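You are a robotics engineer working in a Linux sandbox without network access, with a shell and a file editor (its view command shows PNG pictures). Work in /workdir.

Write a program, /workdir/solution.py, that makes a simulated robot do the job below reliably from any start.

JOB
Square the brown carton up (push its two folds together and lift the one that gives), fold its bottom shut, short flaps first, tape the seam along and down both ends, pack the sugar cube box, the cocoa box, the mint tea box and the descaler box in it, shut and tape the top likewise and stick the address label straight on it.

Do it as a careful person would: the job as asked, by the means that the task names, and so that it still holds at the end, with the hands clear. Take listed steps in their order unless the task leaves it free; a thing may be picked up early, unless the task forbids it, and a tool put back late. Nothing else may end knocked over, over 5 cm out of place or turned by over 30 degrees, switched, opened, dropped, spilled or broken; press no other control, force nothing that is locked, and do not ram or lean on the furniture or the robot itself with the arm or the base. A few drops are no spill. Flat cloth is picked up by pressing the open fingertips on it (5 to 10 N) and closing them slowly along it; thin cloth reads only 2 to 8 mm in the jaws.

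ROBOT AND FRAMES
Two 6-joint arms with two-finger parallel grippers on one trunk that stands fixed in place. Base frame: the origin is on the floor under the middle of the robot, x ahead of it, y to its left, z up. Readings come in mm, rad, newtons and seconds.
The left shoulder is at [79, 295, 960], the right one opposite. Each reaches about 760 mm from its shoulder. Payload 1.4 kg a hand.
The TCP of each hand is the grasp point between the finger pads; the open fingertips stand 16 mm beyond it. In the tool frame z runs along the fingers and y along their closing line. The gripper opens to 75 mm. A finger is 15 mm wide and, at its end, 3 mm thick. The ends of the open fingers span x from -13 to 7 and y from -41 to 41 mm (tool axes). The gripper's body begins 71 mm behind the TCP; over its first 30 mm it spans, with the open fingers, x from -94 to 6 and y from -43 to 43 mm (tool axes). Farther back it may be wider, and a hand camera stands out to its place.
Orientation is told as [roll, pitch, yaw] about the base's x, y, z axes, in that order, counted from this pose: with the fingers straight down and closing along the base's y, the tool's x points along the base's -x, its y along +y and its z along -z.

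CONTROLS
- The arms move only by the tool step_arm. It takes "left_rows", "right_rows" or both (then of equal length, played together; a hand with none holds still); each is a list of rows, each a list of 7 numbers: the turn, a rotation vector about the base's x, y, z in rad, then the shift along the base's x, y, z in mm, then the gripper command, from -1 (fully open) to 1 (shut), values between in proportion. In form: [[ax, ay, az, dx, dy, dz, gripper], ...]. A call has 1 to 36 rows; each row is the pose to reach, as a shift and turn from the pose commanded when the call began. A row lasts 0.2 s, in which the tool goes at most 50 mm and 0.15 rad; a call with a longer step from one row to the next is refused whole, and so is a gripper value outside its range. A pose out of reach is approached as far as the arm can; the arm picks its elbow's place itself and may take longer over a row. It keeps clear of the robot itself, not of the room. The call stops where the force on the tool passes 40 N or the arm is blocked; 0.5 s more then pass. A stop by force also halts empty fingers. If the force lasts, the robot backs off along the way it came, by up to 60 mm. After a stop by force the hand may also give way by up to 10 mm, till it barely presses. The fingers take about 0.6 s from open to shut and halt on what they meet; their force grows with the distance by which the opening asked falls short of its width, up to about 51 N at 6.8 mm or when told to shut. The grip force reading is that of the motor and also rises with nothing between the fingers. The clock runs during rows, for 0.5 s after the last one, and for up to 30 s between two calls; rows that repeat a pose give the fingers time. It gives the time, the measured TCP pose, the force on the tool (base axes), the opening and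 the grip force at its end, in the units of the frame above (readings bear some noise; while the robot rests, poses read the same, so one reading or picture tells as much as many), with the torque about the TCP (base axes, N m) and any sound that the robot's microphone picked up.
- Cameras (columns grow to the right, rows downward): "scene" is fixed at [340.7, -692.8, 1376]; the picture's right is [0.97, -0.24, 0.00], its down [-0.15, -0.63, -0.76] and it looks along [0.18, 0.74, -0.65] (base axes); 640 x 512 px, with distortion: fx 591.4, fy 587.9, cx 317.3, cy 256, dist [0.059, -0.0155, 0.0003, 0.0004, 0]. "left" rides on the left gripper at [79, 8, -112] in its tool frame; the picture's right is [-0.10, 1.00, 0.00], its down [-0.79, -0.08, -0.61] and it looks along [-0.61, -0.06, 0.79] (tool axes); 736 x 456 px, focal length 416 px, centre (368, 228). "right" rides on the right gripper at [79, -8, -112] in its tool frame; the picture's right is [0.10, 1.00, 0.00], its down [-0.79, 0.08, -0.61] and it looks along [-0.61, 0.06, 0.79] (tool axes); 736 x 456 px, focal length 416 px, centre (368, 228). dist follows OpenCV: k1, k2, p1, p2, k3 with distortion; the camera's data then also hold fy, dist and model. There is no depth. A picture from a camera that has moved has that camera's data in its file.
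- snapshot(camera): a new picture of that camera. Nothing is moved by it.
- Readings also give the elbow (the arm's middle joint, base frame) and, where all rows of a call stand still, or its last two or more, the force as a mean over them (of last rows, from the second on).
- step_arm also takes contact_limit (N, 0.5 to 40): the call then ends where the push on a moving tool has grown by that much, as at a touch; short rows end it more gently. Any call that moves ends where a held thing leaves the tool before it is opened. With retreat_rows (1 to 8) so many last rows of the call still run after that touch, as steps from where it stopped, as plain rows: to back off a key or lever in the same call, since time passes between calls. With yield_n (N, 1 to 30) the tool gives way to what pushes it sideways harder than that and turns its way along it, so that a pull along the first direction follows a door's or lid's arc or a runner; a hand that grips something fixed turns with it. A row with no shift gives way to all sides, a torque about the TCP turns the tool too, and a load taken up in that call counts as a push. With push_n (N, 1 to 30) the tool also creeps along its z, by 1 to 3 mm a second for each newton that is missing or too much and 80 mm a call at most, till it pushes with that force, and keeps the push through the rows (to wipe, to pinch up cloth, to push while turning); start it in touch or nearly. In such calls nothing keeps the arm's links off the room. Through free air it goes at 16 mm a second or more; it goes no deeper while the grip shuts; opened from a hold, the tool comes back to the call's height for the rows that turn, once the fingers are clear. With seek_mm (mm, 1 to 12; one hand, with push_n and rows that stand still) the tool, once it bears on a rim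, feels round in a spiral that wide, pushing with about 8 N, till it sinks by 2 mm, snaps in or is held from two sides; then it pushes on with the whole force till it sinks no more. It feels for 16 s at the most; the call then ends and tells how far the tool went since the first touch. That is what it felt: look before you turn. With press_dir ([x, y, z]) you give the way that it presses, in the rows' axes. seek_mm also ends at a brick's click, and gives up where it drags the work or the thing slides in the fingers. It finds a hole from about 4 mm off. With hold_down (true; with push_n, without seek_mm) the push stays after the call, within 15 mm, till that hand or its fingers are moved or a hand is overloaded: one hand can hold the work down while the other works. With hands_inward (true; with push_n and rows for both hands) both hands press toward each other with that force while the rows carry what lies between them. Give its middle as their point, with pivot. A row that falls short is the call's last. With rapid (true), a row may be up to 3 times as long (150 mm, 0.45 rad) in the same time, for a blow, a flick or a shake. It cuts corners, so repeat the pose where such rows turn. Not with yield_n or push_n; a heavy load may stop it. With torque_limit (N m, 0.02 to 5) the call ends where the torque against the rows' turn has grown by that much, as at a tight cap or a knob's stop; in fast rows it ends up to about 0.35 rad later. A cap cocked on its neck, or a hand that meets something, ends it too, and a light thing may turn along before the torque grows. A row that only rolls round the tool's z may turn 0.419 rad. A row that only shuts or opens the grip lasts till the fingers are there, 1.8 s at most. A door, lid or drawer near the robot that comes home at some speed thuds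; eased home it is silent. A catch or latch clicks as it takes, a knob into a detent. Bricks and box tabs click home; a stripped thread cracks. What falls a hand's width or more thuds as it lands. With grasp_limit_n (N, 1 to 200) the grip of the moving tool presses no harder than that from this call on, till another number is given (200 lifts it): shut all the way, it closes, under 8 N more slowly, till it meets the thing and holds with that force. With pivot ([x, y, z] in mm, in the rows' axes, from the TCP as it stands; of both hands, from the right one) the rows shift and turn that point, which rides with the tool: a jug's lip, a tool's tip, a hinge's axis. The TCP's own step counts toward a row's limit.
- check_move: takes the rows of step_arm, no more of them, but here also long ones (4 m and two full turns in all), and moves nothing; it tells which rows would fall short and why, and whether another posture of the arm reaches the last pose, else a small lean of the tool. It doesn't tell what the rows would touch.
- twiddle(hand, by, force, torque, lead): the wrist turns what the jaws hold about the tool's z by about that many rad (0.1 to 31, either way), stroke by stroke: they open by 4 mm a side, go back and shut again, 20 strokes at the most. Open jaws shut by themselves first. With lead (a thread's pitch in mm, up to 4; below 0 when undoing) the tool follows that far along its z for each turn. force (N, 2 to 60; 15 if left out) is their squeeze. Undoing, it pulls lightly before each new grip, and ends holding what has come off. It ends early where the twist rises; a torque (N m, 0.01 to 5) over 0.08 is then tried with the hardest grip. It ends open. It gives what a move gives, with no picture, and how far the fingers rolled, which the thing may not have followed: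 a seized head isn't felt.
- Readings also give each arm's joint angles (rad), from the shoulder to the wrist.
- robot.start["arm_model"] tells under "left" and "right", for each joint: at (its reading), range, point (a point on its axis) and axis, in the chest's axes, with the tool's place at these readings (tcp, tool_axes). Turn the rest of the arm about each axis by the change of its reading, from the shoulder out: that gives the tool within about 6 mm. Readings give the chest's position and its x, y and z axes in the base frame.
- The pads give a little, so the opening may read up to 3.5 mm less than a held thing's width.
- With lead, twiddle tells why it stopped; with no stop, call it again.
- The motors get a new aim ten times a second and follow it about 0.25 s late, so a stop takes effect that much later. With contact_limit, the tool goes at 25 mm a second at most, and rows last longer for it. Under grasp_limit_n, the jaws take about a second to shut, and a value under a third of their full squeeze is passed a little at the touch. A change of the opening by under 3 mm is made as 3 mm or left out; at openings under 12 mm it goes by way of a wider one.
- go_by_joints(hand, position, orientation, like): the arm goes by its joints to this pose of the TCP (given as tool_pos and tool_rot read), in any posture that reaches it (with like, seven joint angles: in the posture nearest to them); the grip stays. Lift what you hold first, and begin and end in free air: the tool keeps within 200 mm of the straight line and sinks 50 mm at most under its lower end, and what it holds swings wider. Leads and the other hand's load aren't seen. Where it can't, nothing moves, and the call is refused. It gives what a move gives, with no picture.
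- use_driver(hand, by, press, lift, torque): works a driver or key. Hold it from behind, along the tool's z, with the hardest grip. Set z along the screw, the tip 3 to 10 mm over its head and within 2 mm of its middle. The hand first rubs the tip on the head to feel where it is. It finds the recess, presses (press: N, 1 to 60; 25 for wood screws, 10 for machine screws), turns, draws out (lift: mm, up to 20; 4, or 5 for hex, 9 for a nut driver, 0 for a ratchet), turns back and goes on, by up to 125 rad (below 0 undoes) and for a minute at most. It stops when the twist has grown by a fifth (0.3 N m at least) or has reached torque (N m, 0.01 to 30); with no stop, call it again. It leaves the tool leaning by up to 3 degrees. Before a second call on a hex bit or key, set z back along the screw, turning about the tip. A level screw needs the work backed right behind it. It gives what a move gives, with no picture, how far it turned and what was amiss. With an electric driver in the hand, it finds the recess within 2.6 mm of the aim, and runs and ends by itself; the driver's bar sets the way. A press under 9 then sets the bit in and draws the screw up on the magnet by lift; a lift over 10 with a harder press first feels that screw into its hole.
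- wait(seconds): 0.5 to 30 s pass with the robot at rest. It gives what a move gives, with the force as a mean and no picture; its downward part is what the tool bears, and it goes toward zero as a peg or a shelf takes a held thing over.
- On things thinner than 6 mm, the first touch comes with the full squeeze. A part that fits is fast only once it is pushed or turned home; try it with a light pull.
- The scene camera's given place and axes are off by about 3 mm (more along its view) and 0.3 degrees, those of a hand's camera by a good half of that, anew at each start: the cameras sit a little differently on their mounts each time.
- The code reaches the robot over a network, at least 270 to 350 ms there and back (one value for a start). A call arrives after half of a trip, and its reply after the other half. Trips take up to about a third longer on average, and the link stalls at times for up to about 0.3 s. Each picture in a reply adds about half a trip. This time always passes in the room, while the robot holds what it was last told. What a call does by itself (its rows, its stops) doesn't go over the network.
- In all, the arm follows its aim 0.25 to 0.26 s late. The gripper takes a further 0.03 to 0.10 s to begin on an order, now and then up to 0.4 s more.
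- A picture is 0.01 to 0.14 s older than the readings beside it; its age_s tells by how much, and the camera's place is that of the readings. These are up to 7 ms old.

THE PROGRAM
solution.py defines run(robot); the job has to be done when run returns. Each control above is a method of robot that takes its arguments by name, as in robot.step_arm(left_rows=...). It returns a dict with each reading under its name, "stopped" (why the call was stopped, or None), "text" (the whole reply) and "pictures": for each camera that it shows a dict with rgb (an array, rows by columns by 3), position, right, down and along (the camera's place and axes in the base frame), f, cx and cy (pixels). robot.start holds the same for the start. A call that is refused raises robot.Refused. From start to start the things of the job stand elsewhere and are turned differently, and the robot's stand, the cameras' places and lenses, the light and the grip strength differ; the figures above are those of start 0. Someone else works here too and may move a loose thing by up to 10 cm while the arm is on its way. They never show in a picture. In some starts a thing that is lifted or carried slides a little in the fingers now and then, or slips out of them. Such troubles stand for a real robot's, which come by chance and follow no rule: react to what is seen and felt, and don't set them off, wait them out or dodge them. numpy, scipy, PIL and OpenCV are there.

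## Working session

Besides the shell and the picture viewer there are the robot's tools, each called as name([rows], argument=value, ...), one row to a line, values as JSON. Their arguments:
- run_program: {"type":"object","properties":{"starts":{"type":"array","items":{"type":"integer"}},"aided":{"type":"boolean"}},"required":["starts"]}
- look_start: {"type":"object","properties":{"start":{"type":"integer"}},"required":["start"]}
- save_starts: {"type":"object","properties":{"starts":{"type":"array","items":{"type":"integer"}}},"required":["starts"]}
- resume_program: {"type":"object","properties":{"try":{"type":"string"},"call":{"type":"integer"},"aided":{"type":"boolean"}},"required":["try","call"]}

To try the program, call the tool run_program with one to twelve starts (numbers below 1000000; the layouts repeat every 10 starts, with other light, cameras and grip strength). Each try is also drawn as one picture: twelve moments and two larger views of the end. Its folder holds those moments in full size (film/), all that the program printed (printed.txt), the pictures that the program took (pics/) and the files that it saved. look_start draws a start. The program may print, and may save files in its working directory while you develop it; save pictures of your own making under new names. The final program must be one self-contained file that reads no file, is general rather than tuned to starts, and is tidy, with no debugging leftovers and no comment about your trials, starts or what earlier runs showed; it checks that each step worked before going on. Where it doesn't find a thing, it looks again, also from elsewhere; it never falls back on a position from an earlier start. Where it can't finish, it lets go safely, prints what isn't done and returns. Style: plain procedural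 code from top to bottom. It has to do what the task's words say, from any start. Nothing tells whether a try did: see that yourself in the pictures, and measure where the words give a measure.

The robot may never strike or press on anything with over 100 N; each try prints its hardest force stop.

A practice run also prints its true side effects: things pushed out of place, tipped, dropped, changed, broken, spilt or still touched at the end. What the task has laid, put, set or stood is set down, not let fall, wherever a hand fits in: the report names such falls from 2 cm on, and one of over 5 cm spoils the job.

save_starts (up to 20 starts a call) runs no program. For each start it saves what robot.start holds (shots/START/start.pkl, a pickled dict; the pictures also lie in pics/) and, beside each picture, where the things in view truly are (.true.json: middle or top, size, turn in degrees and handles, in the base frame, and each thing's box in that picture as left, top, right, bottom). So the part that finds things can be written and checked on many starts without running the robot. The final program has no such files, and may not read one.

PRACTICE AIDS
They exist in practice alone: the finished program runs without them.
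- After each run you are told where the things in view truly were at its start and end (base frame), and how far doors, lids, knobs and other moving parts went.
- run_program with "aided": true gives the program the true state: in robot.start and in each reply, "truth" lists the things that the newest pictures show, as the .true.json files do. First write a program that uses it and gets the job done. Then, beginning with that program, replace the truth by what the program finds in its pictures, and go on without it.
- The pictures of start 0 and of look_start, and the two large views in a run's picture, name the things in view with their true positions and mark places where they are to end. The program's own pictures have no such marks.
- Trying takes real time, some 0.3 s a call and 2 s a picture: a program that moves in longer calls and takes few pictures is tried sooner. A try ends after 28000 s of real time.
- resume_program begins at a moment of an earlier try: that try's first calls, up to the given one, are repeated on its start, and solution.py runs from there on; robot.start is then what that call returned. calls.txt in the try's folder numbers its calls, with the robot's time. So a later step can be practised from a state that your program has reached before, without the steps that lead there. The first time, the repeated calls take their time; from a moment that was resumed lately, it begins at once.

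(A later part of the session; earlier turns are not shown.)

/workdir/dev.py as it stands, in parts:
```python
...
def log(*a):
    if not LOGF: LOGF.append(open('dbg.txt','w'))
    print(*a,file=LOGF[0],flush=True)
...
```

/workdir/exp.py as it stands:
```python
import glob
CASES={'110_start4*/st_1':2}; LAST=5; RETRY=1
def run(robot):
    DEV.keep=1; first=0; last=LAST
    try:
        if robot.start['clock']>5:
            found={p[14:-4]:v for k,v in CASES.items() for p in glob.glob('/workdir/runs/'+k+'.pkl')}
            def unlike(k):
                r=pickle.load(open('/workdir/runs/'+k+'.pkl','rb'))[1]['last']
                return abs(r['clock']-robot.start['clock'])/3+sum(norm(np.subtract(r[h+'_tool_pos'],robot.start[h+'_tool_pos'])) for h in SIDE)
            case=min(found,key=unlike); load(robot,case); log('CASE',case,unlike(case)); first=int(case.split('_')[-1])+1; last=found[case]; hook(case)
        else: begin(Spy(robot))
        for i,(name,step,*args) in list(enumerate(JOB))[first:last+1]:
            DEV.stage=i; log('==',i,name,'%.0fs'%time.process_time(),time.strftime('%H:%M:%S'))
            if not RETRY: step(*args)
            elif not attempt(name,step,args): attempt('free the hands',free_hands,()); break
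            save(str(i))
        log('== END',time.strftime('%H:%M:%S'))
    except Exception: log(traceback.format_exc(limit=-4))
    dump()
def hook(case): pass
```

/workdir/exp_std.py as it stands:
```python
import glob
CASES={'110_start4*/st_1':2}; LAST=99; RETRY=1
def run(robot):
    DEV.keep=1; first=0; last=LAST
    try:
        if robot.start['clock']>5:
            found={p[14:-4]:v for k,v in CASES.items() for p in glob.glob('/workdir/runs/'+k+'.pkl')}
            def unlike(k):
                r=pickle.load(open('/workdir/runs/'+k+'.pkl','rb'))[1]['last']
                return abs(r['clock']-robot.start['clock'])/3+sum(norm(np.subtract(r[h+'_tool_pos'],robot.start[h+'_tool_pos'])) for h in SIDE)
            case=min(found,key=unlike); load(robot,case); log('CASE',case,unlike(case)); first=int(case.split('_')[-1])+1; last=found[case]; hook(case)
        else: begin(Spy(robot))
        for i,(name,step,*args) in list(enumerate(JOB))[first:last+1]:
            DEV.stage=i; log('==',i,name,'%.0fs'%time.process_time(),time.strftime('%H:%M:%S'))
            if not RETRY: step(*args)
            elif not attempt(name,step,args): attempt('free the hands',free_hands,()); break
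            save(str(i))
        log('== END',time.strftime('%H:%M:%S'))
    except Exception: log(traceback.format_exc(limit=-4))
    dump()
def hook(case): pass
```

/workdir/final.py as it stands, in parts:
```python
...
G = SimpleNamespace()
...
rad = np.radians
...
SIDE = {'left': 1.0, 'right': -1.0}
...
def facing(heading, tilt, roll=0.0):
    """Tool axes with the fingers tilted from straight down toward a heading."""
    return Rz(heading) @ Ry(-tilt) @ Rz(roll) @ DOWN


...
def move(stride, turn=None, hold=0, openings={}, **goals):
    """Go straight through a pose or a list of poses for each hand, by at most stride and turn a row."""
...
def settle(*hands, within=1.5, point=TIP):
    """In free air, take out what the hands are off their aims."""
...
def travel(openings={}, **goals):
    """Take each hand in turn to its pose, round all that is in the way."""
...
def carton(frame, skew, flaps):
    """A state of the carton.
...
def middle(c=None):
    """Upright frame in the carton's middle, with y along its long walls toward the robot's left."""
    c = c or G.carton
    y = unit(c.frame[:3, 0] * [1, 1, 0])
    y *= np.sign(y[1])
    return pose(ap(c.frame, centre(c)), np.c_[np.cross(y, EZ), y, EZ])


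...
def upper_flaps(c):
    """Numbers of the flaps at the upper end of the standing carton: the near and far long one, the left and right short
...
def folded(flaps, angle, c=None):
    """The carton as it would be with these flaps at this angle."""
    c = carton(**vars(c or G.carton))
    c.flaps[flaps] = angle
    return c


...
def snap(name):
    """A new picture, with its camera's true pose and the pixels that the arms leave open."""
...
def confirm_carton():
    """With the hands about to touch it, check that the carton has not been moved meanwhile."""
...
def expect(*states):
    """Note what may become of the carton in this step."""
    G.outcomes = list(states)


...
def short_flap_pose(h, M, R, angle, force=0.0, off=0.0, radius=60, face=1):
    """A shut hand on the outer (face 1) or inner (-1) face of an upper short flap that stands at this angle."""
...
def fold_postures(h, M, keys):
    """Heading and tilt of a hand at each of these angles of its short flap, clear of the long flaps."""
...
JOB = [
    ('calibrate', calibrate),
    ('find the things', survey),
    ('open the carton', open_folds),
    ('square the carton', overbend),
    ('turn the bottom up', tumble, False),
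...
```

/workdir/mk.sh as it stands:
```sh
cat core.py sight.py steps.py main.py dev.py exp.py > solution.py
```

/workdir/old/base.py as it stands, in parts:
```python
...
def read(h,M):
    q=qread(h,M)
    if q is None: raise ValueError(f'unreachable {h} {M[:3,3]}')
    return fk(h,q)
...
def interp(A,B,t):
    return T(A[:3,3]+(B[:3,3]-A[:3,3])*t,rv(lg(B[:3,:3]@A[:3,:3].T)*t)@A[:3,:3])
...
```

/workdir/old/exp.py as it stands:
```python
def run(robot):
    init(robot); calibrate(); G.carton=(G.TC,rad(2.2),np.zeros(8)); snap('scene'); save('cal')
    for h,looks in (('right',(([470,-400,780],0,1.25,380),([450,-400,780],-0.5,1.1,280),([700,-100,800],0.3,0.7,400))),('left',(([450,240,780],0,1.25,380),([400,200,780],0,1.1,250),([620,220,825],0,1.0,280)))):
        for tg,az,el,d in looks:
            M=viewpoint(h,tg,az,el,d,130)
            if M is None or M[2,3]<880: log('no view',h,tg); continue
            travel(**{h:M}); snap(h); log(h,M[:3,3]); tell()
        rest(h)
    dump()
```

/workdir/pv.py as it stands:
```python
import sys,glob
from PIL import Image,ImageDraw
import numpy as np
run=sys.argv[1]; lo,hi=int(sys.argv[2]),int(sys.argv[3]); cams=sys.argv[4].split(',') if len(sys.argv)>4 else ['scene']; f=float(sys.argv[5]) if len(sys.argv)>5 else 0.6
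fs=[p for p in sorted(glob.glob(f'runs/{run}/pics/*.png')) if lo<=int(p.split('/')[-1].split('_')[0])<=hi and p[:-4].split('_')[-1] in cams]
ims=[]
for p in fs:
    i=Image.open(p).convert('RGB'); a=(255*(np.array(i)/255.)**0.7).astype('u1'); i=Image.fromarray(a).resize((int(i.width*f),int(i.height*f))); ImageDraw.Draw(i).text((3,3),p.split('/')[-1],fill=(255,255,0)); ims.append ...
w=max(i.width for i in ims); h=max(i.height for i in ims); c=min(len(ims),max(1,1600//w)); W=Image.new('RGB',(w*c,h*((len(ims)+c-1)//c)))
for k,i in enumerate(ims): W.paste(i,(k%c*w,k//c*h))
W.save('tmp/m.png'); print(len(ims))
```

View /workdir/runs/160_start1005/film.png

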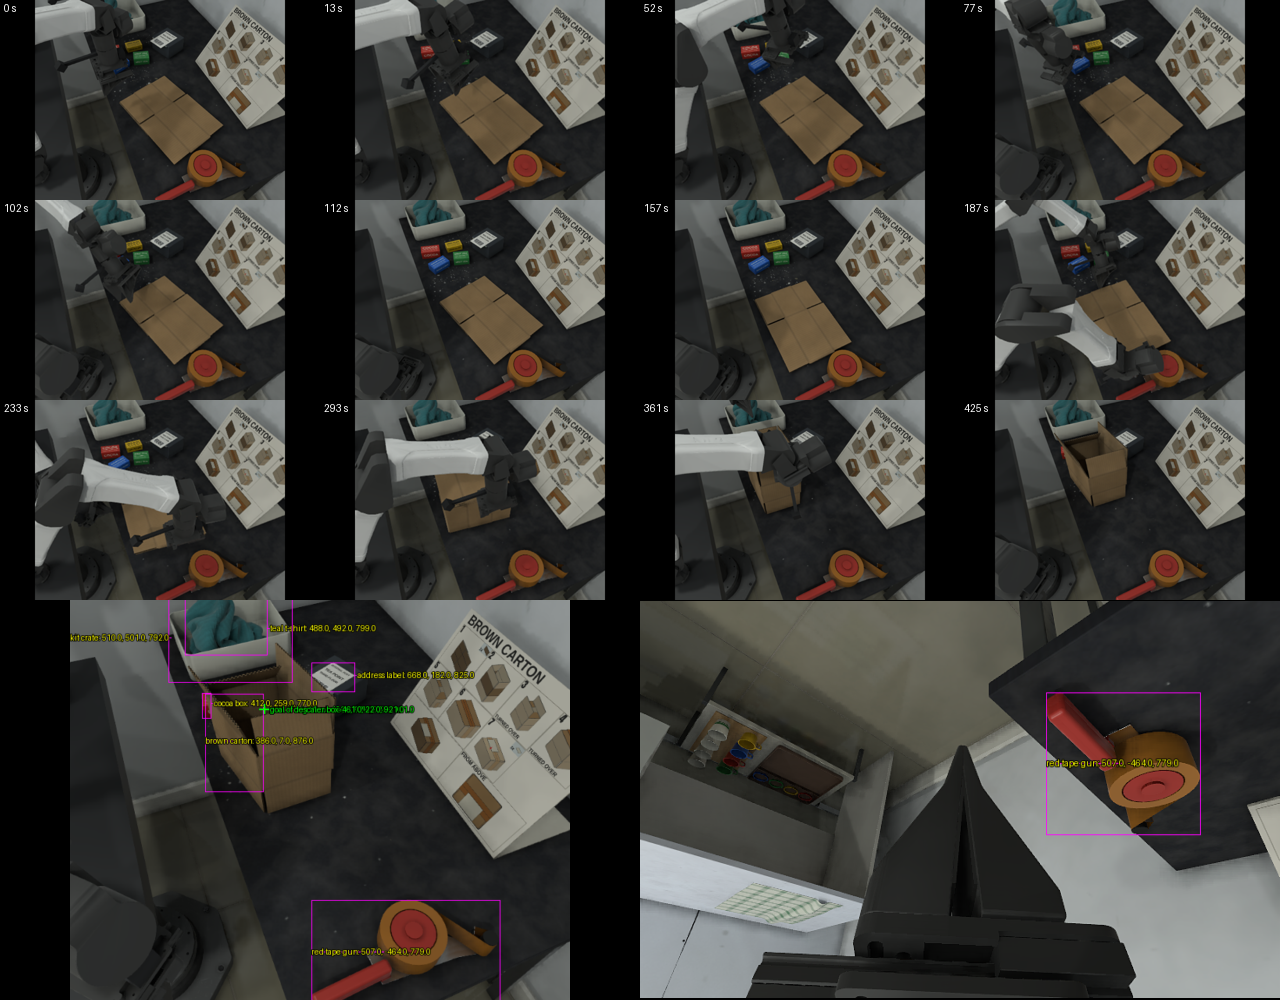

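```bash
cd /workdir; sed -e "s/^CASES=.*/CASES={'160_start1005\/st_4':5}; LAST=99; RETRY=0/" exp_std.py > exp.py; cat >> exp.py <<'EOF'
def probe(farthest):
    M=middle(); flaps=upper_flaps(G.carton)[2:]; splayed=dict(zip(SIDE,np.maximum(-G.carton.flaps[flaps],0))); rest=farthest*0.62
    keys={h:[-splayed[h]-0.33,0,0.7,1.4,farthest] for h in SIDE}; postures={h:fold_postures(h,M,keys[h]) for h in SIDE}; expect(folded(flaps,rest))
    def at(h,angle,*how):
        heading,tilt=(np.interp(angle,keys[h],values) for values in postures[h])
        return short_flap_pose(h,M,facing(-SIDE[h]*heading,tilt),angle,*how)
    travel({'left':0,'right':0},**{h:at(h,keys[h][0],0,0,102) for h in SIDE}); confirm_carton(); settle('left','right')
    move(10,**{h:[at(h,keys[h][0]*(1-t),2*t*splayed[h],0,max(80-66*t,58-3*G.tries)) for t in np.linspace(0,1,7)] for h in SIDE})
    for a in range(0,61,15):
        move(10,**{h:at(h,rad(a),min(4,a/10+3*splayed[h])) for h in SIDE}); t={}
        for cam in('scene','left','right'): snap(cam); t.update(DEV.truth)
        log(a,{k[13:]:(v.get('now'),v['centre']) for k,v in t.items() if k.startswith('brown')})
JOB[5]=('probe',probe,rad(152))
EOF
sh mk.sh
```

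```text
(no output)
```

resume_program(try="160_start1005", call=132, aided=true)

```text
start 1005: the program ran to its end; ended at 370 s after 11 calls; force stops 0; side effects: none; picture: runs/161_start1005/film.png
truly, at the start (base frame, mm): brown carton middle [508.0, -119.0, 752.0], turned -74.0 degrees; sugar cube box middle [424.0, 153.0, 768.0], turned 20.0 degrees; brown carton inside top [465.0, -131.0, 828.0], turned -74.0 degrees; cocoa box middle [412.0, 259.0, 770.0], turned -13.0 degrees; mint tea box middle [537.0, 156.0, 770.0], turned -15.0 degrees; descaler box middle [534.0, 264.0, 765.0], turned -2.0 degrees; address label middle [668.0, 182.0, 825.0], turned -69.0 degrees; brown carton left bottom flap middle [418.0, -113.0, 758.0], turned to 0.0 degrees (shut 90.0, open 0.0); brown carton front bottom flap middle [423.0, -143.0, 752.0], turned to 0.0 degrees (shut 90.0, open 0.0); brown carton left wall middle [500.0, -90.0, 758.0], turned to 2.0 degrees (shut 90.0, open 0.0); brown carton back bottom flap middle [464.0, -287.0, 761.0], turned to 0.0 degrees (shut 90.0, open 0.0); brown carton right bottom flap middle [477.0, -315.0, 754.0], turned to -0.0 degrees (shut 90.0, open 0.0); brown carton back wall middle [550.0, -263.0, 761.0], turned to 178.0 degrees (shut 90.0, open 0.0); brown carton left top flap middle [582.0, -66.0, 758.0], turned to 0.0 degrees (shut 90.0, open 0.0); brown carton front top flap middle [594.0, -94.0, 752.0], turned to 0.0 degrees (shut 90.0, open 0.0); teal t-shirt middle [488.0, 492.0, 799.0], its own corners (two of the hem, then the upper outer ends) [[495.0, 400.0, 758.0], [470.0, 503.0, 757.0], [611.0, 412.0, 767.0], [428.0, 425.0, 756.0]], the middle of its top edge [519.0, 601.0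, 759.0], 12% lying open
truly, at the end (base frame, mm): brown carton middle [363.0, -17.0, 876.0], turned -88.0 degrees; address label middle [668.0, 182.0, 825.0], turned -69.0 degrees; brown carton right bottom flap middle [444.0, -125.0, 961.0], turned to -0.0 degrees (shut 90.0, open 0.0); brown carton left bottom flap middle [435.0, 89.0, 961.0], turned to 0.0 degrees (shut 90.0, open 0.0); brown carton right wall middle [444.0, -125.0, 876.0], turned to 86.6 degrees (shut 90.0, open 0.0); brown carton left wall middle [435.0, 89.0, 876.0], turned to 86.6 degrees (shut 90.0, open 0.0); brown carton front bottom flap middle [363.0, -17.0, 965.0], turned to 0.0 degrees (shut 90.0, open 0.0); brown carton back bottom flap middle [517.0, -19.0, 965.0], turned to 0.0 degrees (shut 90.0, open 0.0); brown carton back wall middle [517.0, -19.0, 876.0], turned to 93.4 degrees (shut 90.0, open 0.0); brown carton right top flap middle [444.0, -125.0, 792.0], turned to -0.1 degrees (shut 90.0, open 0.0); brown carton back top flap middle [516.0, -19.0, 788.0], turned to 0.1 degrees (shut 90.0, open 0.0); brown carton front top flap middle [364.0, -17.0, 788.0], turned to 1.5 degrees (shut 90.0, open 0.0); label feeder middle [692.0, 191.0, 787.0], turned -69.0 degrees; red tape gun middle [507.0, -464.0, 779.0], turned 2.0 degrees; teal t-shirt middle [488.0, 492.0, 799.0], its own corners (two of the hem, then the upper outer ends) [[495.0, 400.0, 758.0], [470.0, 503.0, 757.0], [611.0, 412.0, 767.0], [428.0, 425.0, 756.0]], the middle of its top edge [519.0, 601.0, 759.0], 12% lying open
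truly, parts that move: brown carton left bottom flap turns from 90 (shut) to 0 (open) degrees: 0 at the start, 0 to 0 on the way, 0 at the end; brown carton front bottom flap turns from 90 (shut) to 0 (open) degrees: 0 at the start, -0.1 to 0.1 on the way, 0 at the end; brown carton left wall turns from 90 (shut) to 0 (open) degrees: 2 at the start, 2 to 135 on the way, 86.6 at the end; brown carton back bottom flap turns from 90 (shut) to 0 (open) degrees: 0 at the start, 0 to 0 on the way, 0 at the end; brown carton right bottom flap turns from 90 (shut) to 0 (open) degrees: -0 at the start, -0 to -0 on the way, -0 at the end; brown carton back wall turns from 90 (shut) to 0 (open) degrees: 178 at the start, 45 to 178 on the way, 93.4 at the end; brown carton left top flap turns from 90 (shut) to 0 (open) degrees: 0 at the start, 0 to 5.2 on the way, 1.3 at the end; brown carton front top flap turns from 90 (shut) to 0 (open) degrees: 0 at the start, 0 to 1.5 on the way, 1.5 at the end
```

```bash
cd /workdir; grep -v "best of" runs/161_start1005/dbg.txt | cut -c1-300 | tail -20
```

```text
  postures left [array([1.3, 1.1]), array([1.3, 1.1]), array([1.3, 0.9]), array([1.3, 0.8]), array([1.3, 0.2])]
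  postures right [array([1.3, 1.1]), array([1.3, 1.1]), array([1.3, 0.9]), array([1.3, 0.8]), array([1.3, 0.2])]
#133 t=354 L [ 431.6  143.6 1023.4] e=[-0.7  0.6  0.7] F=[0.6 1.2 0.9] w=0.0; 
#134 t=360 R [ 447.8 -186.4 1024.9] e=[2.2 1.3 4. ] F=[-1.8 -0.9 -0.8] w=0.0; 
  carton ['scene'] [ 1.7 -0.3] [-0.3 -0.   0.   0.  -1.3  0. ] seen 0.18 agree 0.94 doubt 0.8 cover 6538
  SEE carton [445. -21. 877.] 92 sk 87 [-1 -2  2  1  0  0  0  0] err [ 4.9 -2.8  0.7] -0.5 true sk 87 [0 0 0 0 0 0 0 1] tilt 0
#136 t=362 R [ 446.  -186.6 1022.8] e=[0.4 1.1 1.8] F=[-0.2 -0.1  1.2] w=0.0; 
#137 t=363 R [ 446.5 -187.4 1018.3] e=[ 0.9  0.2 -2.8] F=[1.3 0.1 2.1] w=0.0; 
#138 t=364 R [ 444.8 -188.3 1019. ] e=[-0.8 -0.7 -2.1] F=[ 0.8 -0.3 -0.8] w=0.0; 
#139 t=368 L [433.1 108.6 990.3] e=[-0.5  0.5  3. ] F=[0.1 1.4 0.9] w=0.0; R [ 443.2 -151.5  987.6] e=[-0.6 -2.6  0.1] F=[ 4.4 -2.3  0.9] w=0.0; 
#140 t=369 L [432.9 108.5 991.1] e=[-0.7  0.5  1.8] F=[1.4 0.6 0.4] w=0.0; R [ 442.1 -150.8  988.3] e=[-1.8 -2.  -1.2] F=[-0.2  0.5 -2.6] w=0.0; 
Traceback (most recent call last):
  File "solution.py", line 1483, in run
    if not RETRY: step(*args)
                  ~~~~^^^^^^^
  File "solution.py", line 1501, in probe
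    log(a,{k[13:]:(v.get('now'),v['centre']) for k,v in t.items() if k.startswith('brown')})
                                ~^^^^^^^^^^
KeyError: 'centre'
```

```bash
cd /workdir; sed -i "s/v\['centre'\]) for k,v in t.items() if k.startswith('brown')/v.get('centre')) for k,v in t.items() if k.startswith('brown') and 'top' not in k/" exp.py; sh mk.sh
```

```text
(no output)
```

resume_program(try="160_start1005", call=132, aided=true)

```text
start 1005: the program ran to its end; ended at 382 s after 27 calls; force stops 0; side effects: parcel left bottom is still touched; parcel right bottom is still touched; picture: runs/162_start1005/film.png
truly, at the start (base frame, mm): brown carton middle [508.0, -119.0, 752.0], turned -74.0 degrees; sugar cube box middle [424.0, 153.0, 768.0], turned 20.0 degrees; brown carton inside top [465.0, -131.0, 828.0], turned -74.0 degrees; cocoa box middle [412.0, 259.0, 770.0], turned -13.0 degrees; mint tea box middle [537.0, 156.0, 770.0], turned -15.0 degrees; descaler box middle [534.0, 264.0, 765.0], turned -2.0 degrees; address label middle [668.0, 182.0, 825.0], turned -69.0 degrees; brown carton left bottom flap middle [418.0, -113.0, 758.0], turned to 0.0 degrees (shut 90.0, open 0.0); brown carton front bottom flap middle [423.0, -143.0, 752.0], turned to 0.0 degrees (shut 90.0, open 0.0); brown carton left wall middle [500.0, -90.0, 758.0], turned to 2.0 degrees (shut 90.0, open 0.0); brown carton back bottom flap middle [464.0, -287.0, 761.0], turned to 0.0 degrees (shut 90.0, open 0.0); brown carton right bottom flap middle [477.0, -315.0, 754.0], turned to -0.0 degrees (shut 90.0, open 0.0); brown carton back wall middle [550.0, -263.0, 761.0], turned to 178.0 degrees (shut 90.0, open 0.0); brown carton left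 top flap middle [582.0, -66.0, 758.0], turned to 0.0 degrees (shut 90.0, open 0.0); brown carton front top flap middle [594.0, -94.0, 752.0], turned to 0.0 degrees (shut 90.0, open 0.0); teal t-shirt middle [488.0, 492.0, 799.0], its own corners (two of the hem, then the upper outer ends) [[495.0, 400.0, 758.0], [470.0, 503.0, 757.0], [611.0, 412.0, 767.0], [428.0, 425.0, 756.0]], the middle of its top edge [519.0, 601.0, 759.0], 12% lying open
truly, at the end (base frame, mm): brown carton middle [363.0, -18.0, 876.0], turned -87.0 degrees; cocoa box middle [412.0, 259.0, 770.0], turned -13.0 degrees; address label middle [668.0, 182.0, 825.0], turned -69.0 degrees; brown carton right bottom flap middle [444.0, -98.0, 949.0], turned to 48.0 degrees (shut 90.0, open 0.0); brown carton left bottom flap middle [435.0, 61.0, 951.0], turned to 43.5 degrees (shut 90.0, open 0.0); brown carton right wall middle [444.0, -126.0, 876.0], turned to 86.6 degrees (shut 90.0, open 0.0); brown carton left wall middle [435.0, 88.0, 876.0], turned to 86.6 degrees (shut 90.0, open 0.0); brown carton front bottom flap middle [363.0, -18.0, 965.0], turned to 0.0 degrees (shut 90.0, open 0.0); brown carton back bottom flap middle [516.0, -20.0, 965.0], turned to 0.0 degrees (shut 90.0, open 0.0); brown carton back wall middle [516.0, -20.0, 876.0], turned to 93.4 degrees (shut 90.0, open 0.0); brown carton right top flap middle [444.0, -126.0, 792.0], turned to -0.1 degrees (shut 90.0, open 0.0); brown carton back top flap middle [516.0, -20.0, 788.0], turned to 0.2 degrees (shut 90.0, open 0.0); brown carton front top flap middle [364.0, -18.0, 788.0], turned to 1.5 degrees (shut 90.0, open 0.0); label feeder middle [692.0, 191.0, 787.0], turned -69.0 degrees; red tape gun middle [507.0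, -464.0, 779.0], turned 2.0 degrees
truly, parts that move: brown carton left bottom flap turns from 90 (shut) to 0 (open) degrees: 0 at the start, 0 to 43.5 on the way, 43.5 at the end; brown carton front bottom flap turns from 90 (shut) to 0 (open) degrees: 0 at the start, 0 to 0 on the way, 0 at the end; brown carton left wall turns from 90 (shut) to 0 (open) degrees: 2 at the start, 2 to 86.6 on the way, 86.6 at the end; brown carton back bottom flap turns from 90 (shut) to 0 (open) degrees: 0 at the start, 0 to 0 on the way, 0 at the end; brown carton right bottom flap turns from 90 (shut) to 0 (open) degrees: -0 at the start, -0 to 48 on the way, 48 at the end; brown carton back wall turns from 90 (shut) to 0 (open) degrees: 178 at the start, 93.4 to 178 on the way, 93.4 at the end; brown carton left top flap turns from 90 (shut) to 0 (open) degrees: 0 at the start, 0 to 1.3 on the way, 1.3 at the end; brown carton front top flap turns from 90 (shut) to 0 (open) degrees: 0 at the start, 0 to 1.5 on the way, 1.5 at the end
```

```bash
cd /workdir; grep -v "best of" runs/162_start1005/dbg.txt | cut -c1-600 | tail -12; python3 pv.py 162_start1005 0 999 left,right 0.54
```

```text
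#140 t=368 L [432.8 106.8 991.2] e=[-0.8 -1.2  1.9] F=[-4.6  1.5 -1.5] w=0.0; R [ 441.5 -150.2  988.3] e=[-2.4 -1.5 -1.3] F=[-1.3  0.5 -2.4] w=0.0; 
0 {'': (None, [363.0, -17.0, 876.0]), 'right bottom flap': (-0.0, [444.0, -125.0, 961.0]), 'left bottom flap': (0.0, [435.0, 89.0, 961.0]), 'right wall': (86.6, [444.0, -125.0, 876.0]), 'left wall': (86.6, [435.0, 89.0, 876.0]), 'front bottom flap': (0.0, [363.0, -17.0, 965.0]), 'back bottom flap': (0.0, [517.0, -19.0, 965.0]), 'back wall': (93.4, [517.0, -19.0, 876.0])}
#144 t=372 L [435.2  90.1 991.1] e=[3.1 4.4 0.7] F=[-3.9  3.4 -2.1] w=0.0; R [ 441.7 -133.9  989.3] e=[ 1.2 -7.5 -1. ] F=[-4.8 -3.3 -0.8] w=0.0; 
15 {'': (None, [363.0, -18.0, 876.0]), 'right bottom flap': (6.7, [444.0, -121.0, 961.0]), 'left bottom flap': (6.6, [435.0, 83.0, 961.0]), 'right wall': (86.6, [444.0, -126.0, 876.0]), 'front bottom flap': (0.0, [363.0, -18.0, 965.0]), 'back bottom flap': (0.0, [516.0, -20.0, 965.0]), 'back wall': (93.4, [516.0, -20.0, 876.0])}
#148 t=375 L [435.8  77.9 983.4] e=[ 6.3 12.2  1. ] F=[-4.2  5.9 -0.1] w=0.0; R [ 443.4 -120.1  983.4] e=[  7.  -13.7   0.7] F=[ 1.5 -5.3  1.2] w=0.0; 
30 {'': (None, [363.0, -18.0, 876.0]), 'right bottom flap': (20.2, [444.0, -113.0, 959.0]), 'left bottom flap': (17.0, [435.0, 76.0, 960.0]), 'right wall': (86.6, [444.0, -126.0, 876.0]), 'left wall': (86.6, [435.0, 88.0, 876.0]), 'front bottom flap': (0.0, [363.0, -18.0, 965.0]), 'back bottom flap': (0.0, [516.0, -20.0, 965.0]), 'back wall': (93.4, [516.0, -20.0, 876.0])}
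#152 t=377 L [436.   62.4 974.7] e=[8.5 9.2 7. ] F=[-3.2  5.9  0.9] w=0.0; R [ 441.7 -105.3  974.6] e=[  8.1 -11.4   6. ] F=[-3.  -5.2  0.7] w=0.0; 
45 {'': (None, [363.0, -18.0, 876.0]), 'right bottom flap': (36.2, [444.0, -103.0, 954.0]), 'left bottom flap': (32.2, [435.0, 67.0, 956.0]), 'right wall': (86.6, [444.0, -126.0, 876.0]), 'left wall': (86.6, [435.0, 88.0, 876.0]), 'front bottom flap': (0.0, [363.0, -18.0, 965.0]), 'back bottom flap': (0.0, [516.0, -20.0, 965.0]), 'back wall': (93.4, [516.0, -20.0, 876.0])}
#156 t=380 L [436.   53.2 967.4] e=[ 9.2  4.4 14.4] F=[-3.8  4.5  1.5] w=0.0; R [442.3 -96.4 967.8] e=[ 9.7 -7.3 13.4] F=[-4.1 -4.9  1.7] w=0.0; 
60 {'': (None, [363.0, -18.0, 876.0]), 'right bottom flap': (48.0, [444.0, -98.0, 949.0]), 'left bottom flap': (43.5, [435.0, 61.0, 951.0]), 'right wall': (86.6, [444.0, -126.0, 876.0]), 'left wall': (86.6, [435.0, 88.0, 876.0]), 'front bottom flap': (0.0, [363.0, -18.0, 965.0]), 'back bottom flap': (0.0, [516.0, -20.0, 965.0]), 'back wall': (93.4, [516.0, -20.0, 876.0])}
SAVED 5 call 159
== END 17:27:19
10
```

View /workdir/tmp/m.png

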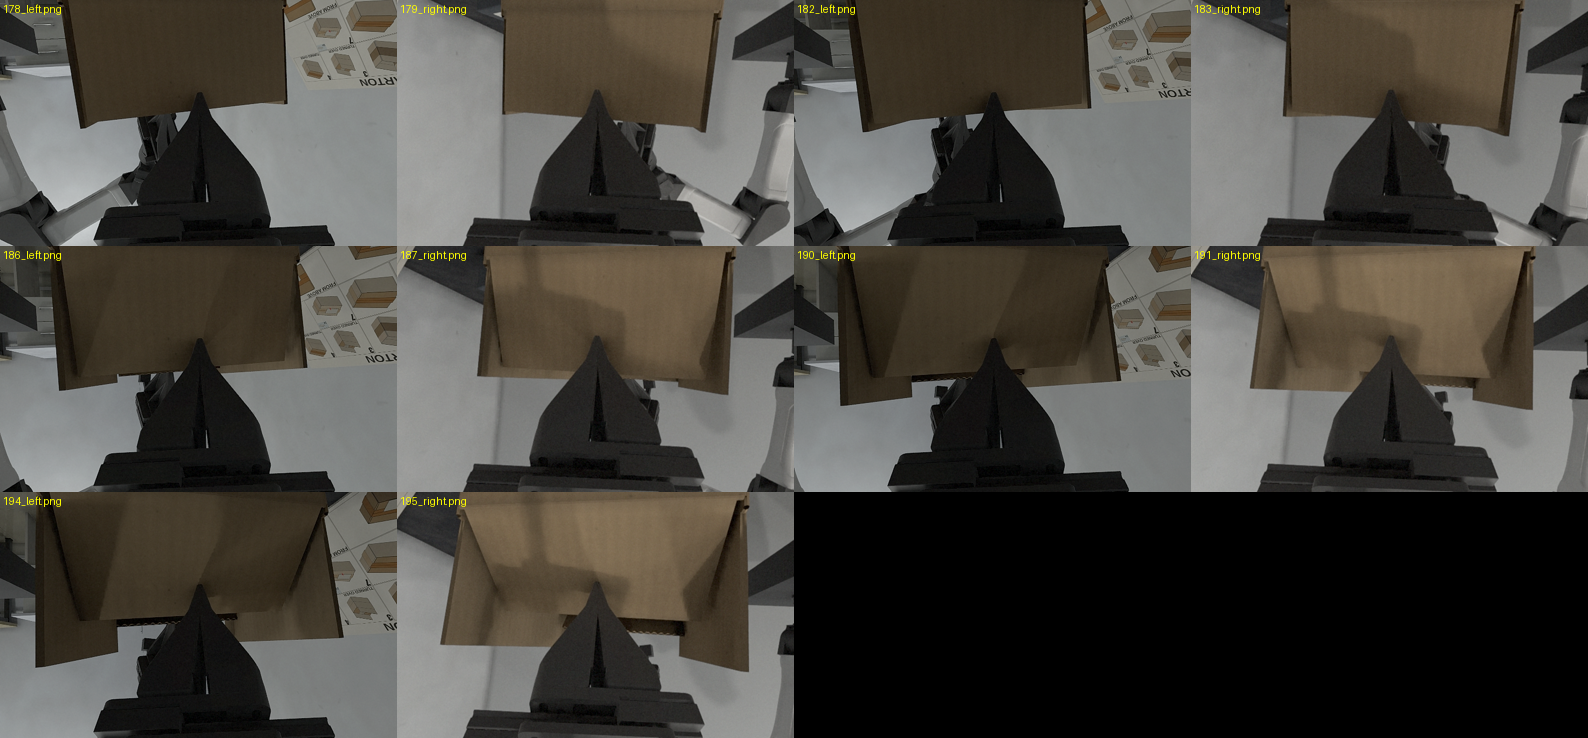

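```bash
cd /workdir; python3 - <<'EOF'
s=open('exp.py').read()
a=s.index("    for a in range(0,61,15):"); b=s.index("JOB[5]=")
s=s[:a]+'''    def look():
        t={}
        for cam in('scene','left','right'): snap(cam); t.update(DEV.truth)
        log({k[13:]:(v.get('now'),v.get('centre')) for k,v in t.items() if k.startswith('brown') and 'top' not in k})
    move(10,**{h:[at(h,rad(a),min(4,a/10+3*splayed[h])) for a in range(0,61,10)] for h in SIDE}); look()
'''+s[b:]
open('exp.py','w').write(s)
EOF
sh mk.sh; sed -n '/^def press/,/^def toward/p' core.py; sed -n '/^def move/,/^def grip/p' core.py; sed -n '/^def touch/,/^def /p' core.py
```

```text
def press(h,M,force,point=TIP):
    """The aim that makes the soft arm push with this force, or as hard as it may, while its tool is held at M."""
    q=angles(h,M)
    if q is None or not np.any(force): return M
    offsets,strain=flex(h,M,force,point); return posed(h,q+offsets/max(1,strain))
def facing(heading,tilt,roll=0.):
    """Tool axes with the fingers tilted from straight down toward a heading."""
    return Rz(heading)@Ry(-tilt)@Rz(roll)@DOWN
def tip(place,R,point=TIP):
    """Tool pose that puts a point of the tool at a place."""
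    return pose(place-R@point,R)
def touch(place,normal,R):
    """Tool pose whose shut fingertips just reach a surface."""
    m=abs(R.T@normal); return tip(place+normal*(m[0]*10+m[1]*3.3),R)
def reading(h): return pose(G.last[h+'_tool_pos'],Rotation.from_euler('xyz',G.last[h+'_tool_rot']).as_matrix()@DOWN)
def joints(h): return np.delete(G.last[h+'_joint angles'],2)
def here(h): return posed(h,joints(h))
def width(h): return G.last[h+'_gripper_width']

#### Moving
def forget_aim(h):
    """Take the arm's present pose for its aim."""
    G.sent[h]=reading(h); G.q[h]=joints(h); G.aim[h]=here(h); G.lag[h]=np.zeros(6); G.trim[h]=np.zeros(6)
def command(h,M):
    """The pose to send so that the tool truly gets to M, against joint friction and its load."""
    q=angles(h,M); require(q is not None,f'a pose is out of reach of the {h} arm')
    G.lag[h]=np.clip(G.lag[h]+4*(q-G.q[h]),-FRICTION,FRICTION); G.q[h]=q
    weight,centre=G.weight[h]; sag=jacobian(h,q,centre)[2]*weight/STIFFNESS if weight else 0
    return forward(h,np.clip(q+G.lag[h]+G.trim[h]+sag,LIMITS[:,0]+0.01,LIMITS[:,1]-0.01))
def steps(A,B,stride,turn): return max(1,int(np.ceil(max(np.divide(apart(A,B),(stride,turn))))))
def play(paths,openings={},**options):
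    """Send the hands through these poses, one a row, with these openings."""
    rows={h:[] for h in paths}; sent=dict(G.sent); count=len(next(iter(paths.values())))
    widths={h:np.broadcast_to(openings.get(h,G.opening[h]),count) for h in paths}
    for i in range(count):
        new={h:command(h,path[i]) for h,path in paths.items()}; n=max(steps(sent[h],new[h],48,0.145) for h in paths)
        for h in paths:
            rows[h]+=[(blend(sent[h],new[h],(j+1)/n),widths[h][i]) for j in range(n)]; G.aim[h]=paths[h][i]
        sent.update(new)
    for i in range(0,len(next(iter(rows.values()))),36):
        call={}
        for h in paths:
            A=G.sent[h]; part=rows[h][i:i+36]; G.sent[h],G.opening[h]=part[-1]
            call[h+'_rows']=[np.r_[rotvec(M[:3,:3]@A[:3,:3].T),M[:3,3]-A[:3,3],1-w/37.5].round(5).tolist() for M,w in part]
        G.last=G.robot.step_arm(**call,**options); G.heard+=G.last['text'].partition('heard:')[2].partition('\n')[0]
        if G.last['stopped'] or 'out of reach' in G.last['text']:
            for h in paths: forget_aim(h); G.adrift.add(h)
            raise Trouble(f"a move was cut short ({G.last['stopped'] or 'out of reach'})")
def listen():
    """The sounds that have been heard since this was last asked."""
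    sounds,G.heard=G.heard,''; return sounds
def anchor(h):
    """Make the arm's aim known again after a move that was cut short."""
    M=forward(h,G.q[h]); turn=Rotation.from_matrix(M[:3,:3]@DOWN).as_euler('xyz'); G.adrift.discard(h)
    try: G.last=G.robot.go_by_joints(hand=h,position=M[:3,3].tolist(),orientation=turn.tolist())
    except G.robot.Refused: return
    G.sent[h]=M; G.lag[h]=np.zeros(6); G.trim[h]=np.zeros(6)
def move(stride,turn=None,hold=0,openings={},**goals):
    """Go straight through a pose or a list of poses for each hand, by at most stride and turn a row."""
    goals={h:[G.aim[h]]+(way if isinstance(way,list) else [way]) for h,way in goals.items()}
    paths={h:[] for h in goals}; turn=turn or min(0.13,stride*0.005)
    for k in range(1,len(next(iter(goals.values())))):
        n=max(steps(way[k-1],way[k],stride,turn) for way in goals.values())
        for h,way in goals.items(): paths[h]+=[blend(way[k-1],way[k],(i+1)/n) for i in range(n)]
    play({h:path+path[-1:]*hold for h,path in paths.items()},openings)
def miss(h,point=TIP):
    """From where a point of the tool should be to where it is."""
    return ap(here(h),point)-ap(G.aim[h],point)
def settle(*hands,within=1.5,point=TIP):
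    """In free air, take out what the hands are off their aims."""
    for _ in range(3):
        off=[h for h in hands if norm(miss(h,point))>within or apart(here(h),G.aim[h])[1]>within*0.012]
        if not off: return
        for h in off:
            error=G.q[h]-joints(h); lag=np.where(abs(error)>0.003,np.sign(error)*FRICTION,G.lag[h]); onward=lag*G.lag[h]>0
            G.trim[h]=np.clip(G.trim[h]+np.where(onward,error,error/2),-0.06,0.06); G.lag[h]=np.where(onward,G.lag[h],lag*0.6)
        play({h:[G.aim[h]]*2 for h in off})
def grip(h,opening,**options):
    try: play({h:[G.aim[h]]*5},{h:opening},**options)
    except Trouble: anchor(h); play({h:[G.aim[h]]*5},{h:opening},**options)
def wait(seconds): G.last=G.robot.wait(seconds=seconds)

#### Keeping clear
FINGER=np.array([(7,0,16),(-13,0,16),(7,3.5,16),(-13,3.5,16),(7,0,-71),(7,23,-62),(7,23,-71),(7,6,-8),(-62,0,-48),(-62,0,-71),(-62,23,-62),(-62,23,-71)],float)
HAND_BALLS=np.array([(-3,0,0,12),(-22,0,-42,36),(-44,0,-85,62),(-44,0,-150,38),(-44,0,-205,42),(80,0,-114,28),(30,0,-158,14)],float)
def hand_parts(w):
    """Convex pieces of a hand that is open by w: fingers, their slides, body, motor, camera, bracket and wrist."""
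    parts=[FINGER*[1,s,1]+[0,s*w/2,0] for s in(1,-1)]
    for s in(1,-1): parts+=[block((-96,s*w/2,-72),(-36,s*(w/2+24),-50)),block((-36,s*(w/2+23),-80),(8,s*(w/2-39),-62))]
    parts+=[block((-94,-43,-101),(6,43,-71)),block((-76,-32,-240),(-12,32,-100)),block((62,-24,-132),(98,24,-96))]
    return parts+[slab(np.array([-12,-6,-198]),(82,0,65),(0,12,0),(0,0,16)),block((-84,-45,-290),(-4,45,-200))]
@lru_cache(None)
def hand_planes(w): return [np.unique(ConvexHull(part).equations.round(4),axis=0) for part in hand_parts(w)]
def hand_gaps(M,w,points):
    """How far each point is from a hand, up to 99."""
    local=ap(inv(M),points); gaps=np.full(len(points),99.); near=np.flatnonzero((abs(local-[0,0,-135])<[150,110,205]).all(1))
    for planes in hand_planes(round(w)): gaps[near]=np.minimum(gaps[near],(local[near]@planes[:,:3].T+planes[:,3]).max(1))
    return gaps
def hand_height(M,w):
    """Height over the table of a hand's lowest part, the fingers aside."""
    return ap(M,np.concatenate(hand_parts(w)[2:]))[:,2].min()-TABLE
def carried(h,M): return np.c_[ap(M,G.load[h][:,:3]),G.load[h][:,3]]
def links(h,q):
    """Balls (centre, radius) round the links of an arm."""
    at=chain(h,q)[1]; centres=[a+(b-a)*t for a,b,n in zip(at,at[1:],(5,5,1,1)) for t in np.arange(1,n+1)/n]
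    return np.c_[centres,(40,40,40,40,56,40,40,40,40,40,42,36)]
def balls_gap(a,b): return (cdist(a[:,:3],b[:,:3])-a[:,3:]-b[:,3]).min()
def arm_balls(h,q,w):
    M=posed(h,q); hand=np.c_[ap(M,HAND_BALLS[:,:3]),HAND_BALLS[:,3]]; hand[:2,3]+=w/2
    return np.r_[hand,links(h,q),carried(h,M)]
def obstacles():
    """Points of all that the arms must keep clear of, and where each thing's points begin."""
    groups=[cloud(solids(name),15) for name in G.things]+[cloud([block((x-29,-y,z-100),(x-25,y,z-25)) for x,y,z in TRUNK],25)]
    if G.carton: groups.append(cloud(panels(G.carton)))
    return np.concatenate(groups),np.cumsum([0]+[len(g) for g in groups[:-1]])
def clearances(h,q,w,things):
    """Distances of an arm and its load from each thing, from the table and from the other arm."""
    points,first=things; M=posed(h,q); load=carried(h,M); balls=np.r_[links(h,q),load]
    gaps=np.minimum((cdist(points,balls[:,:3])-balls[:,3]).min(1),hand_gaps(M,w,points))
    height=(load[:,2]-load[:,3]-TABLE+5).min(initial=hand_height(M,w))
    own=arm_balls(h,q,w); other=arm_balls(OTHER[h],G.q[OTHER[h]],width(OTHER[h]))
    return np.r_[np.minimum.reduceat(gaps,first),height,balls_gap(own,other)]
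def route(h,goal,w):
    """Joint angles to pass through on the way to a pose, by a lazy search over lifted and backed-off postures."""
    things=obstacles(); ends=[G.q[h],angles(h,goal)]; given=[clearances(h,q,w,things) for q in ends]
    def lack(q):
        """By how much a posture comes too near to something; near the ends of the way, their own gaps must do."""
        need=np.minimum(28,np.min([gaps+50*abs(q-end).max() for gaps,end in zip(given,ends)],0))-3
        return (need-clearances(h,q,w,things)).max()
    def toll(a,b):
        worst=0.
        for q in np.linspace(a,b,int(abs(a-b).max()/0.04)+2)[1:]:
            worst=max(worst,lack(q))
            if worst>25: return 100.
        return (worst/7)**2
    if toll(*ends)<0.05: return np.array(ends)
    random=np.random.default_rng(G.tries); stops=[]
    for t,up in product((0.25,0.5,0.75),(60,120,190)): stops+=[shift(M,EZ*up) for M in(blend(G.aim[h],goal,t),posed(h,ends[0]*(1-t)+ends[1]*t))]
    for M in(G.aim[h],goal):
        inward=unit((shoulder(h)-M[:3,3])*[1,1,0])
        for back,up,near in((40,0,0),(90,0,0),(0,50,0),(0,110,0),(0,180,0),(50,60,0),(80,130,0),(0,80,60),(0,160,80)):
            stops.append(shift(M,-M[:3,2]*back+EZ*up+inward*near))
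    for _ in range(70):
        place=random.uniform([250,-80,930],[520,420,1130])*[1,SIDE[h],1]
        stops.append(pose(place,facing(*random.uniform([-1.2,0,-1.2],[0.4,1.2,1.2])*[SIDE[h],1,1])))
    nodes=np.array(ends+[q for q in(angles(h,M) for M in stops if room(h,M)>0.06) if lack(q)<3])
    cost=cdist(nodes,nodes,'chebyshev')+0.05; known=np.zeros(cost.shape,bool)
    while True:
        onward=dijkstra(cost+1e3*~known*(known.sum()>700),indices=1,return_predecessors=True)[1]; way=[0]
        while way[-1]!=1: way.append(onward[way[-1]])
        new=[edge for edge in zip(way,way[1:]) if not known[edge]]
        if not new: break
        i,j=new[-1 if 1 in new[-1] else 0]; known[i,j]=known[j,i]=True; cost[i,j]=cost[j,i]=cost[i,j]+toll(nodes[i],nodes[j])
    log('  route',h,len(way)-2,known.sum()//2,'lack %.0f'%(7*max(toll(nodes[i],nodes[j]) for i,j in zip(way,way[1:]))**.5),worst_lack(h,nodes[way],w,things,given,ends))
    require(max(toll(nodes[i],nodes[j]) for i,j in zip(way,way[1:]))<13,f'the {h} arm has no free way'); return nodes[way]
def travel(openings={},**goals):
    """Take each hand in turn to its pose, round all that is in the way."""
    for h,M in goals.items():
        require(room(h,M)>0,f'a pose is out of reach of the {h} arm')
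        if h in G.adrift: anchor(h)
        opening=openings.get(h,G.opening[h]); way=route(h,M,max(width(h),opening)); path=[]
        for a,b in zip(way,way[1:]):
            leg=[posed(h,a),posed(h,b)]
            while max(steps(A,B,42,0.13) for A,B in zip(leg,leg[1:]))>1:
                leg=[posed(h,q) for q in np.linspace(a,b,len(leg)+1+len(leg)//6)]
            path+=leg[1:]+leg[-1:]
        half=len(path)//2; path+=path[-1:]*max(0,4-half)
        play({h:path},{h:[G.opening[h]]*half+[opening]*(len(path)-half)})
def park(*hands): travel(**{h:posed(h,G.park[h]) for h in hands or SIDE if abs(G.q[h]-G.park[h]).max()>0.01})
def move(stride,turn=None,hold=0,openings={},**goals):
    """Go straight through a pose or a list of poses for each hand, by at most stride and turn a row."""
    goals={h:[G.aim[h]]+(way if isinstance(way,list) else [way]) for h,way in goals.items()}
    paths={h:[] for h in goals}; turn=turn or min(0.13,stride*0.005)
    for k in range(1,len(next(iter(goals.values())))):
        n=max(steps(way[k-1],way[k],stride,turn) for way in goals.values())
        for h,way in goals.items(): paths[h]+=[blend(way[k-1],way[k],(i+1)/n) for i in range(n)]
    play({h:path+path[-1:]*hold for h,path in paths.items()},openings)
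def miss(h,point=TIP):
    """From where a point of the tool should be to where it is."""
    return ap(here(h),point)-ap(G.aim[h],point)
def settle(*hands,within=1.5,point=TIP):
    """In free air, take out what the hands are off their aims."""
    for _ in range(3):
        off=[h for h in hands if norm(miss(h,point))>within or apart(here(h),G.aim[h])[1]>within*0.012]
        if not off: return
        for h in off:
            error=G.q[h]-joints(h); lag=np.where(abs(error)>0.003,np.sign(error)*FRICTION,G.lag[h]); onward=lag*G.lag[h]>0
            G.trim[h]=np.clip(G.trim[h]+np.where(onward,error,error/2),-0.06,0.06); G.lag[h]=np.where(onward,G.lag[h],lag*0.6)
        play({h:[G.aim[h]]*2 for h in off})
def grip(h,opening,**options):
def touch(place,normal,R):
    """Tool pose whose shut fingertips just reach a surface."""
    m=abs(R.T@normal); return tip(place+normal*(m[0]*10+m[1]*3.3),R)
def reading(h): return pose(G.last[h+'_tool_pos'],Rotation.from_euler('xyz',G.last[h+'_tool_rot']).as_matrix()@DOWN)
```

resume_program(try="160_start1005", call=132, aided=true)

```text
start 1005: the program ran to its end; ended at 371 s after 10 calls; force stops 0; side effects: parcel left bottom is still touched; parcel right bottom is still touched; picture: runs/163_start1005/film.png
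truly, at the start (base frame, mm): brown carton middle [508.0, -119.0, 752.0], turned -74.0 degrees; sugar cube box middle [424.0, 153.0, 768.0], turned 20.0 degrees; brown carton inside top [465.0, -131.0, 828.0], turned -74.0 degrees; cocoa box middle [412.0, 259.0, 770.0], turned -13.0 degrees; mint tea box middle [537.0, 156.0, 770.0], turned -15.0 degrees; descaler box middle [534.0, 264.0, 765.0], turned -2.0 degrees; address label middle [668.0, 182.0, 825.0], turned -69.0 degrees; brown carton left bottom flap middle [418.0, -113.0, 758.0], turned to 0.0 degrees (shut 90.0, open 0.0); brown carton front bottom flap middle [423.0, -143.0, 752.0], turned to 0.0 degrees (shut 90.0, open 0.0); brown carton left wall middle [500.0, -90.0, 758.0], turned to 2.0 degrees (shut 90.0, open 0.0); brown carton back bottom flap middle [464.0, -287.0, 761.0], turned to 0.0 degrees (shut 90.0, open 0.0); brown carton right bottom flap middle [477.0, -315.0, 754.0], turned to -0.0 degrees (shut 90.0, open 0.0); brown carton back wall middle [550.0, -263.0, 761.0], turned to 178.0 degrees (shut 90.0, open 0.0); brown carton left top flap middle [582.0, -66.0, 758.0], turned to 0.0 degrees (shut 90.0, open 0.0); brown carton front top flap middle [594.0, -94.0, 752.0], turned to 0.0 degrees (shut 90.0, open 0.0); teal t-shirt middle [488.0, 492.0, 799.0], its own corners (two of the hem, then the upper outer ends) [[495.0, 400.0, 758.0], [470.0, 503.0, 757.0], [611.0, 412.0, 767.0], [428.0, 425.0, 756.0]], the middle of its top edge [519.0, 601.0, 759.0], 12% lying open
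truly, at the end (base frame, mm): brown carton middle [379.0, 2.0, 876.0], turned -84.0 degrees; cocoa box middle [412.0, 259.0, 770.0], turned -13.0 degrees; address label middle [668.0, 182.0, 825.0], turned -69.0 degrees; brown carton right bottom flap middle [467.0, -103.0, 961.0], turned to 11.4 degrees (shut 90.0, open 0.0); brown carton left bottom flap middle [443.0, 75.0, 950.0], turned to 45.3 degrees (shut 90.0, open 0.0); brown carton right wall middle [467.0, -111.0, 876.0], turned to 79.0 degrees (shut 90.0, open 0.0); brown carton front bottom flap middle [374.0, 1.0, 965.0], turned to -8.1 degrees (shut 90.0, open 0.0); brown carton left wall middle [445.0, 102.0, 876.0], turned to 79.0 degrees (shut 90.0, open 0.0); brown carton back bottom flap middle [532.0, -10.0, 965.0], turned to 0.0 degrees (shut 90.0, open 0.0); brown carton back wall middle [532.0, -10.0, 876.0], turned to 101.0 degrees (shut 90.0, open 0.0); brown carton right top flap middle [467.0, -111.0, 791.0], turned to -0.1 degrees (shut 90.0, open 0.0); brown carton left top flap middle [445.0, 101.0, 791.0], turned to 1.3 degrees (shut 90.0, open 0.0); brown carton front top flap middle [379.0, 2.0, 788.0], turned to -0.8 degrees (shut 90.0, open 0.0); label feeder middle [692.0, 191.0, 787.0], turned -69.0 degrees; red tape gun middle [507.0, -464.0, 779.0], turned 2.0 degrees; carton leaflet middle [874.0, -163.0, 883.0], turned -90.0 degrees
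truly, parts that move: brown carton left bottom flap turns from 90 (shut) to 0 (open) degrees: 0 at the start, 0 to 45.3 on the way, 45.3 at the end; brown carton front bottom flap turns from 90 (shut) to 0 (open) degrees: 0 at the start, -8.1 to 0 on the way, -8.1 at the end; brown carton left wall turns from 90 (shut) to 0 (open) degrees: 2 at the start, 2 to 86.6 on the way, 79 at the end; brown carton back bottom flap turns from 90 (shut) to 0 (open) degrees: 0 at the start, 0 to 0 on the way, 0 at the end; brown carton right bottom flap turns from 90 (shut) to 0 (open) degrees: -0 at the start, -0 to 11.4 on the way, 11.4 at the end; brown carton back wall turns from 90 (shut) to 0 (open) degrees: 178 at the start, 93.4 to 178 on the way, 101 at the end; brown carton left top flap turns from 90 (shut) to 0 (open) degrees: 0 at the start, 0 to 1.3 on the way, 1.3 at the end; brown carton front top flap turns from 90 (shut) to 0 (open) degrees: 0 at the start, -0.8 to 1.5 on the way, -0.8 at the end
```

```bash
cd /workdir; grep -v "best of" runs/163_start1005/dbg.txt | cut -c1-600 | tail -5; python3 pv.py 163_start1005 0 999 left,right 0.7
```

```text
#138 t=366 L [433.8 109.2 992. ] e=[0.2 1.2 4.8] F=[-2.9  1.   0. ] w=0.0; R [ 444.  -149.9  985.3] e=[ 0.2 -1.  -2.2] F=[ 3.6 -2.3  0.4] w=0.0; 
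#139 t=370 L [436.1  57.  974.7] e=[ 9.5  8.3 21.8] F=[-7.2  8.4  3.4] w=0.0; R [ 440.4 -116.3  952.4] e=[  7.9 -28.   -3.1] F=[ 0.5 -7.6  3.5] w=0.0; 
{'': (None, [379.0, 2.0, 876.0]), 'right bottom flap': (11.4, [467.0, -103.0, 961.0]), 'right wall': (79.0, [467.0, -111.0, 876.0]), 'front bottom flap': (-8.1, [374.0, 1.0, 965.0]), 'left wall': (79.0, [445.0, 102.0, 876.0]), 'back bottom flap': (0.0, [532.0, -10.0, 965.0]), 'back wall': (101.0, [532.0, -10.0, 876.0]), 'left bottom flap': (45.2, [443.0, 75.0, 950.0])}
SAVED 5 call 142
== END 17:28:29
2
```

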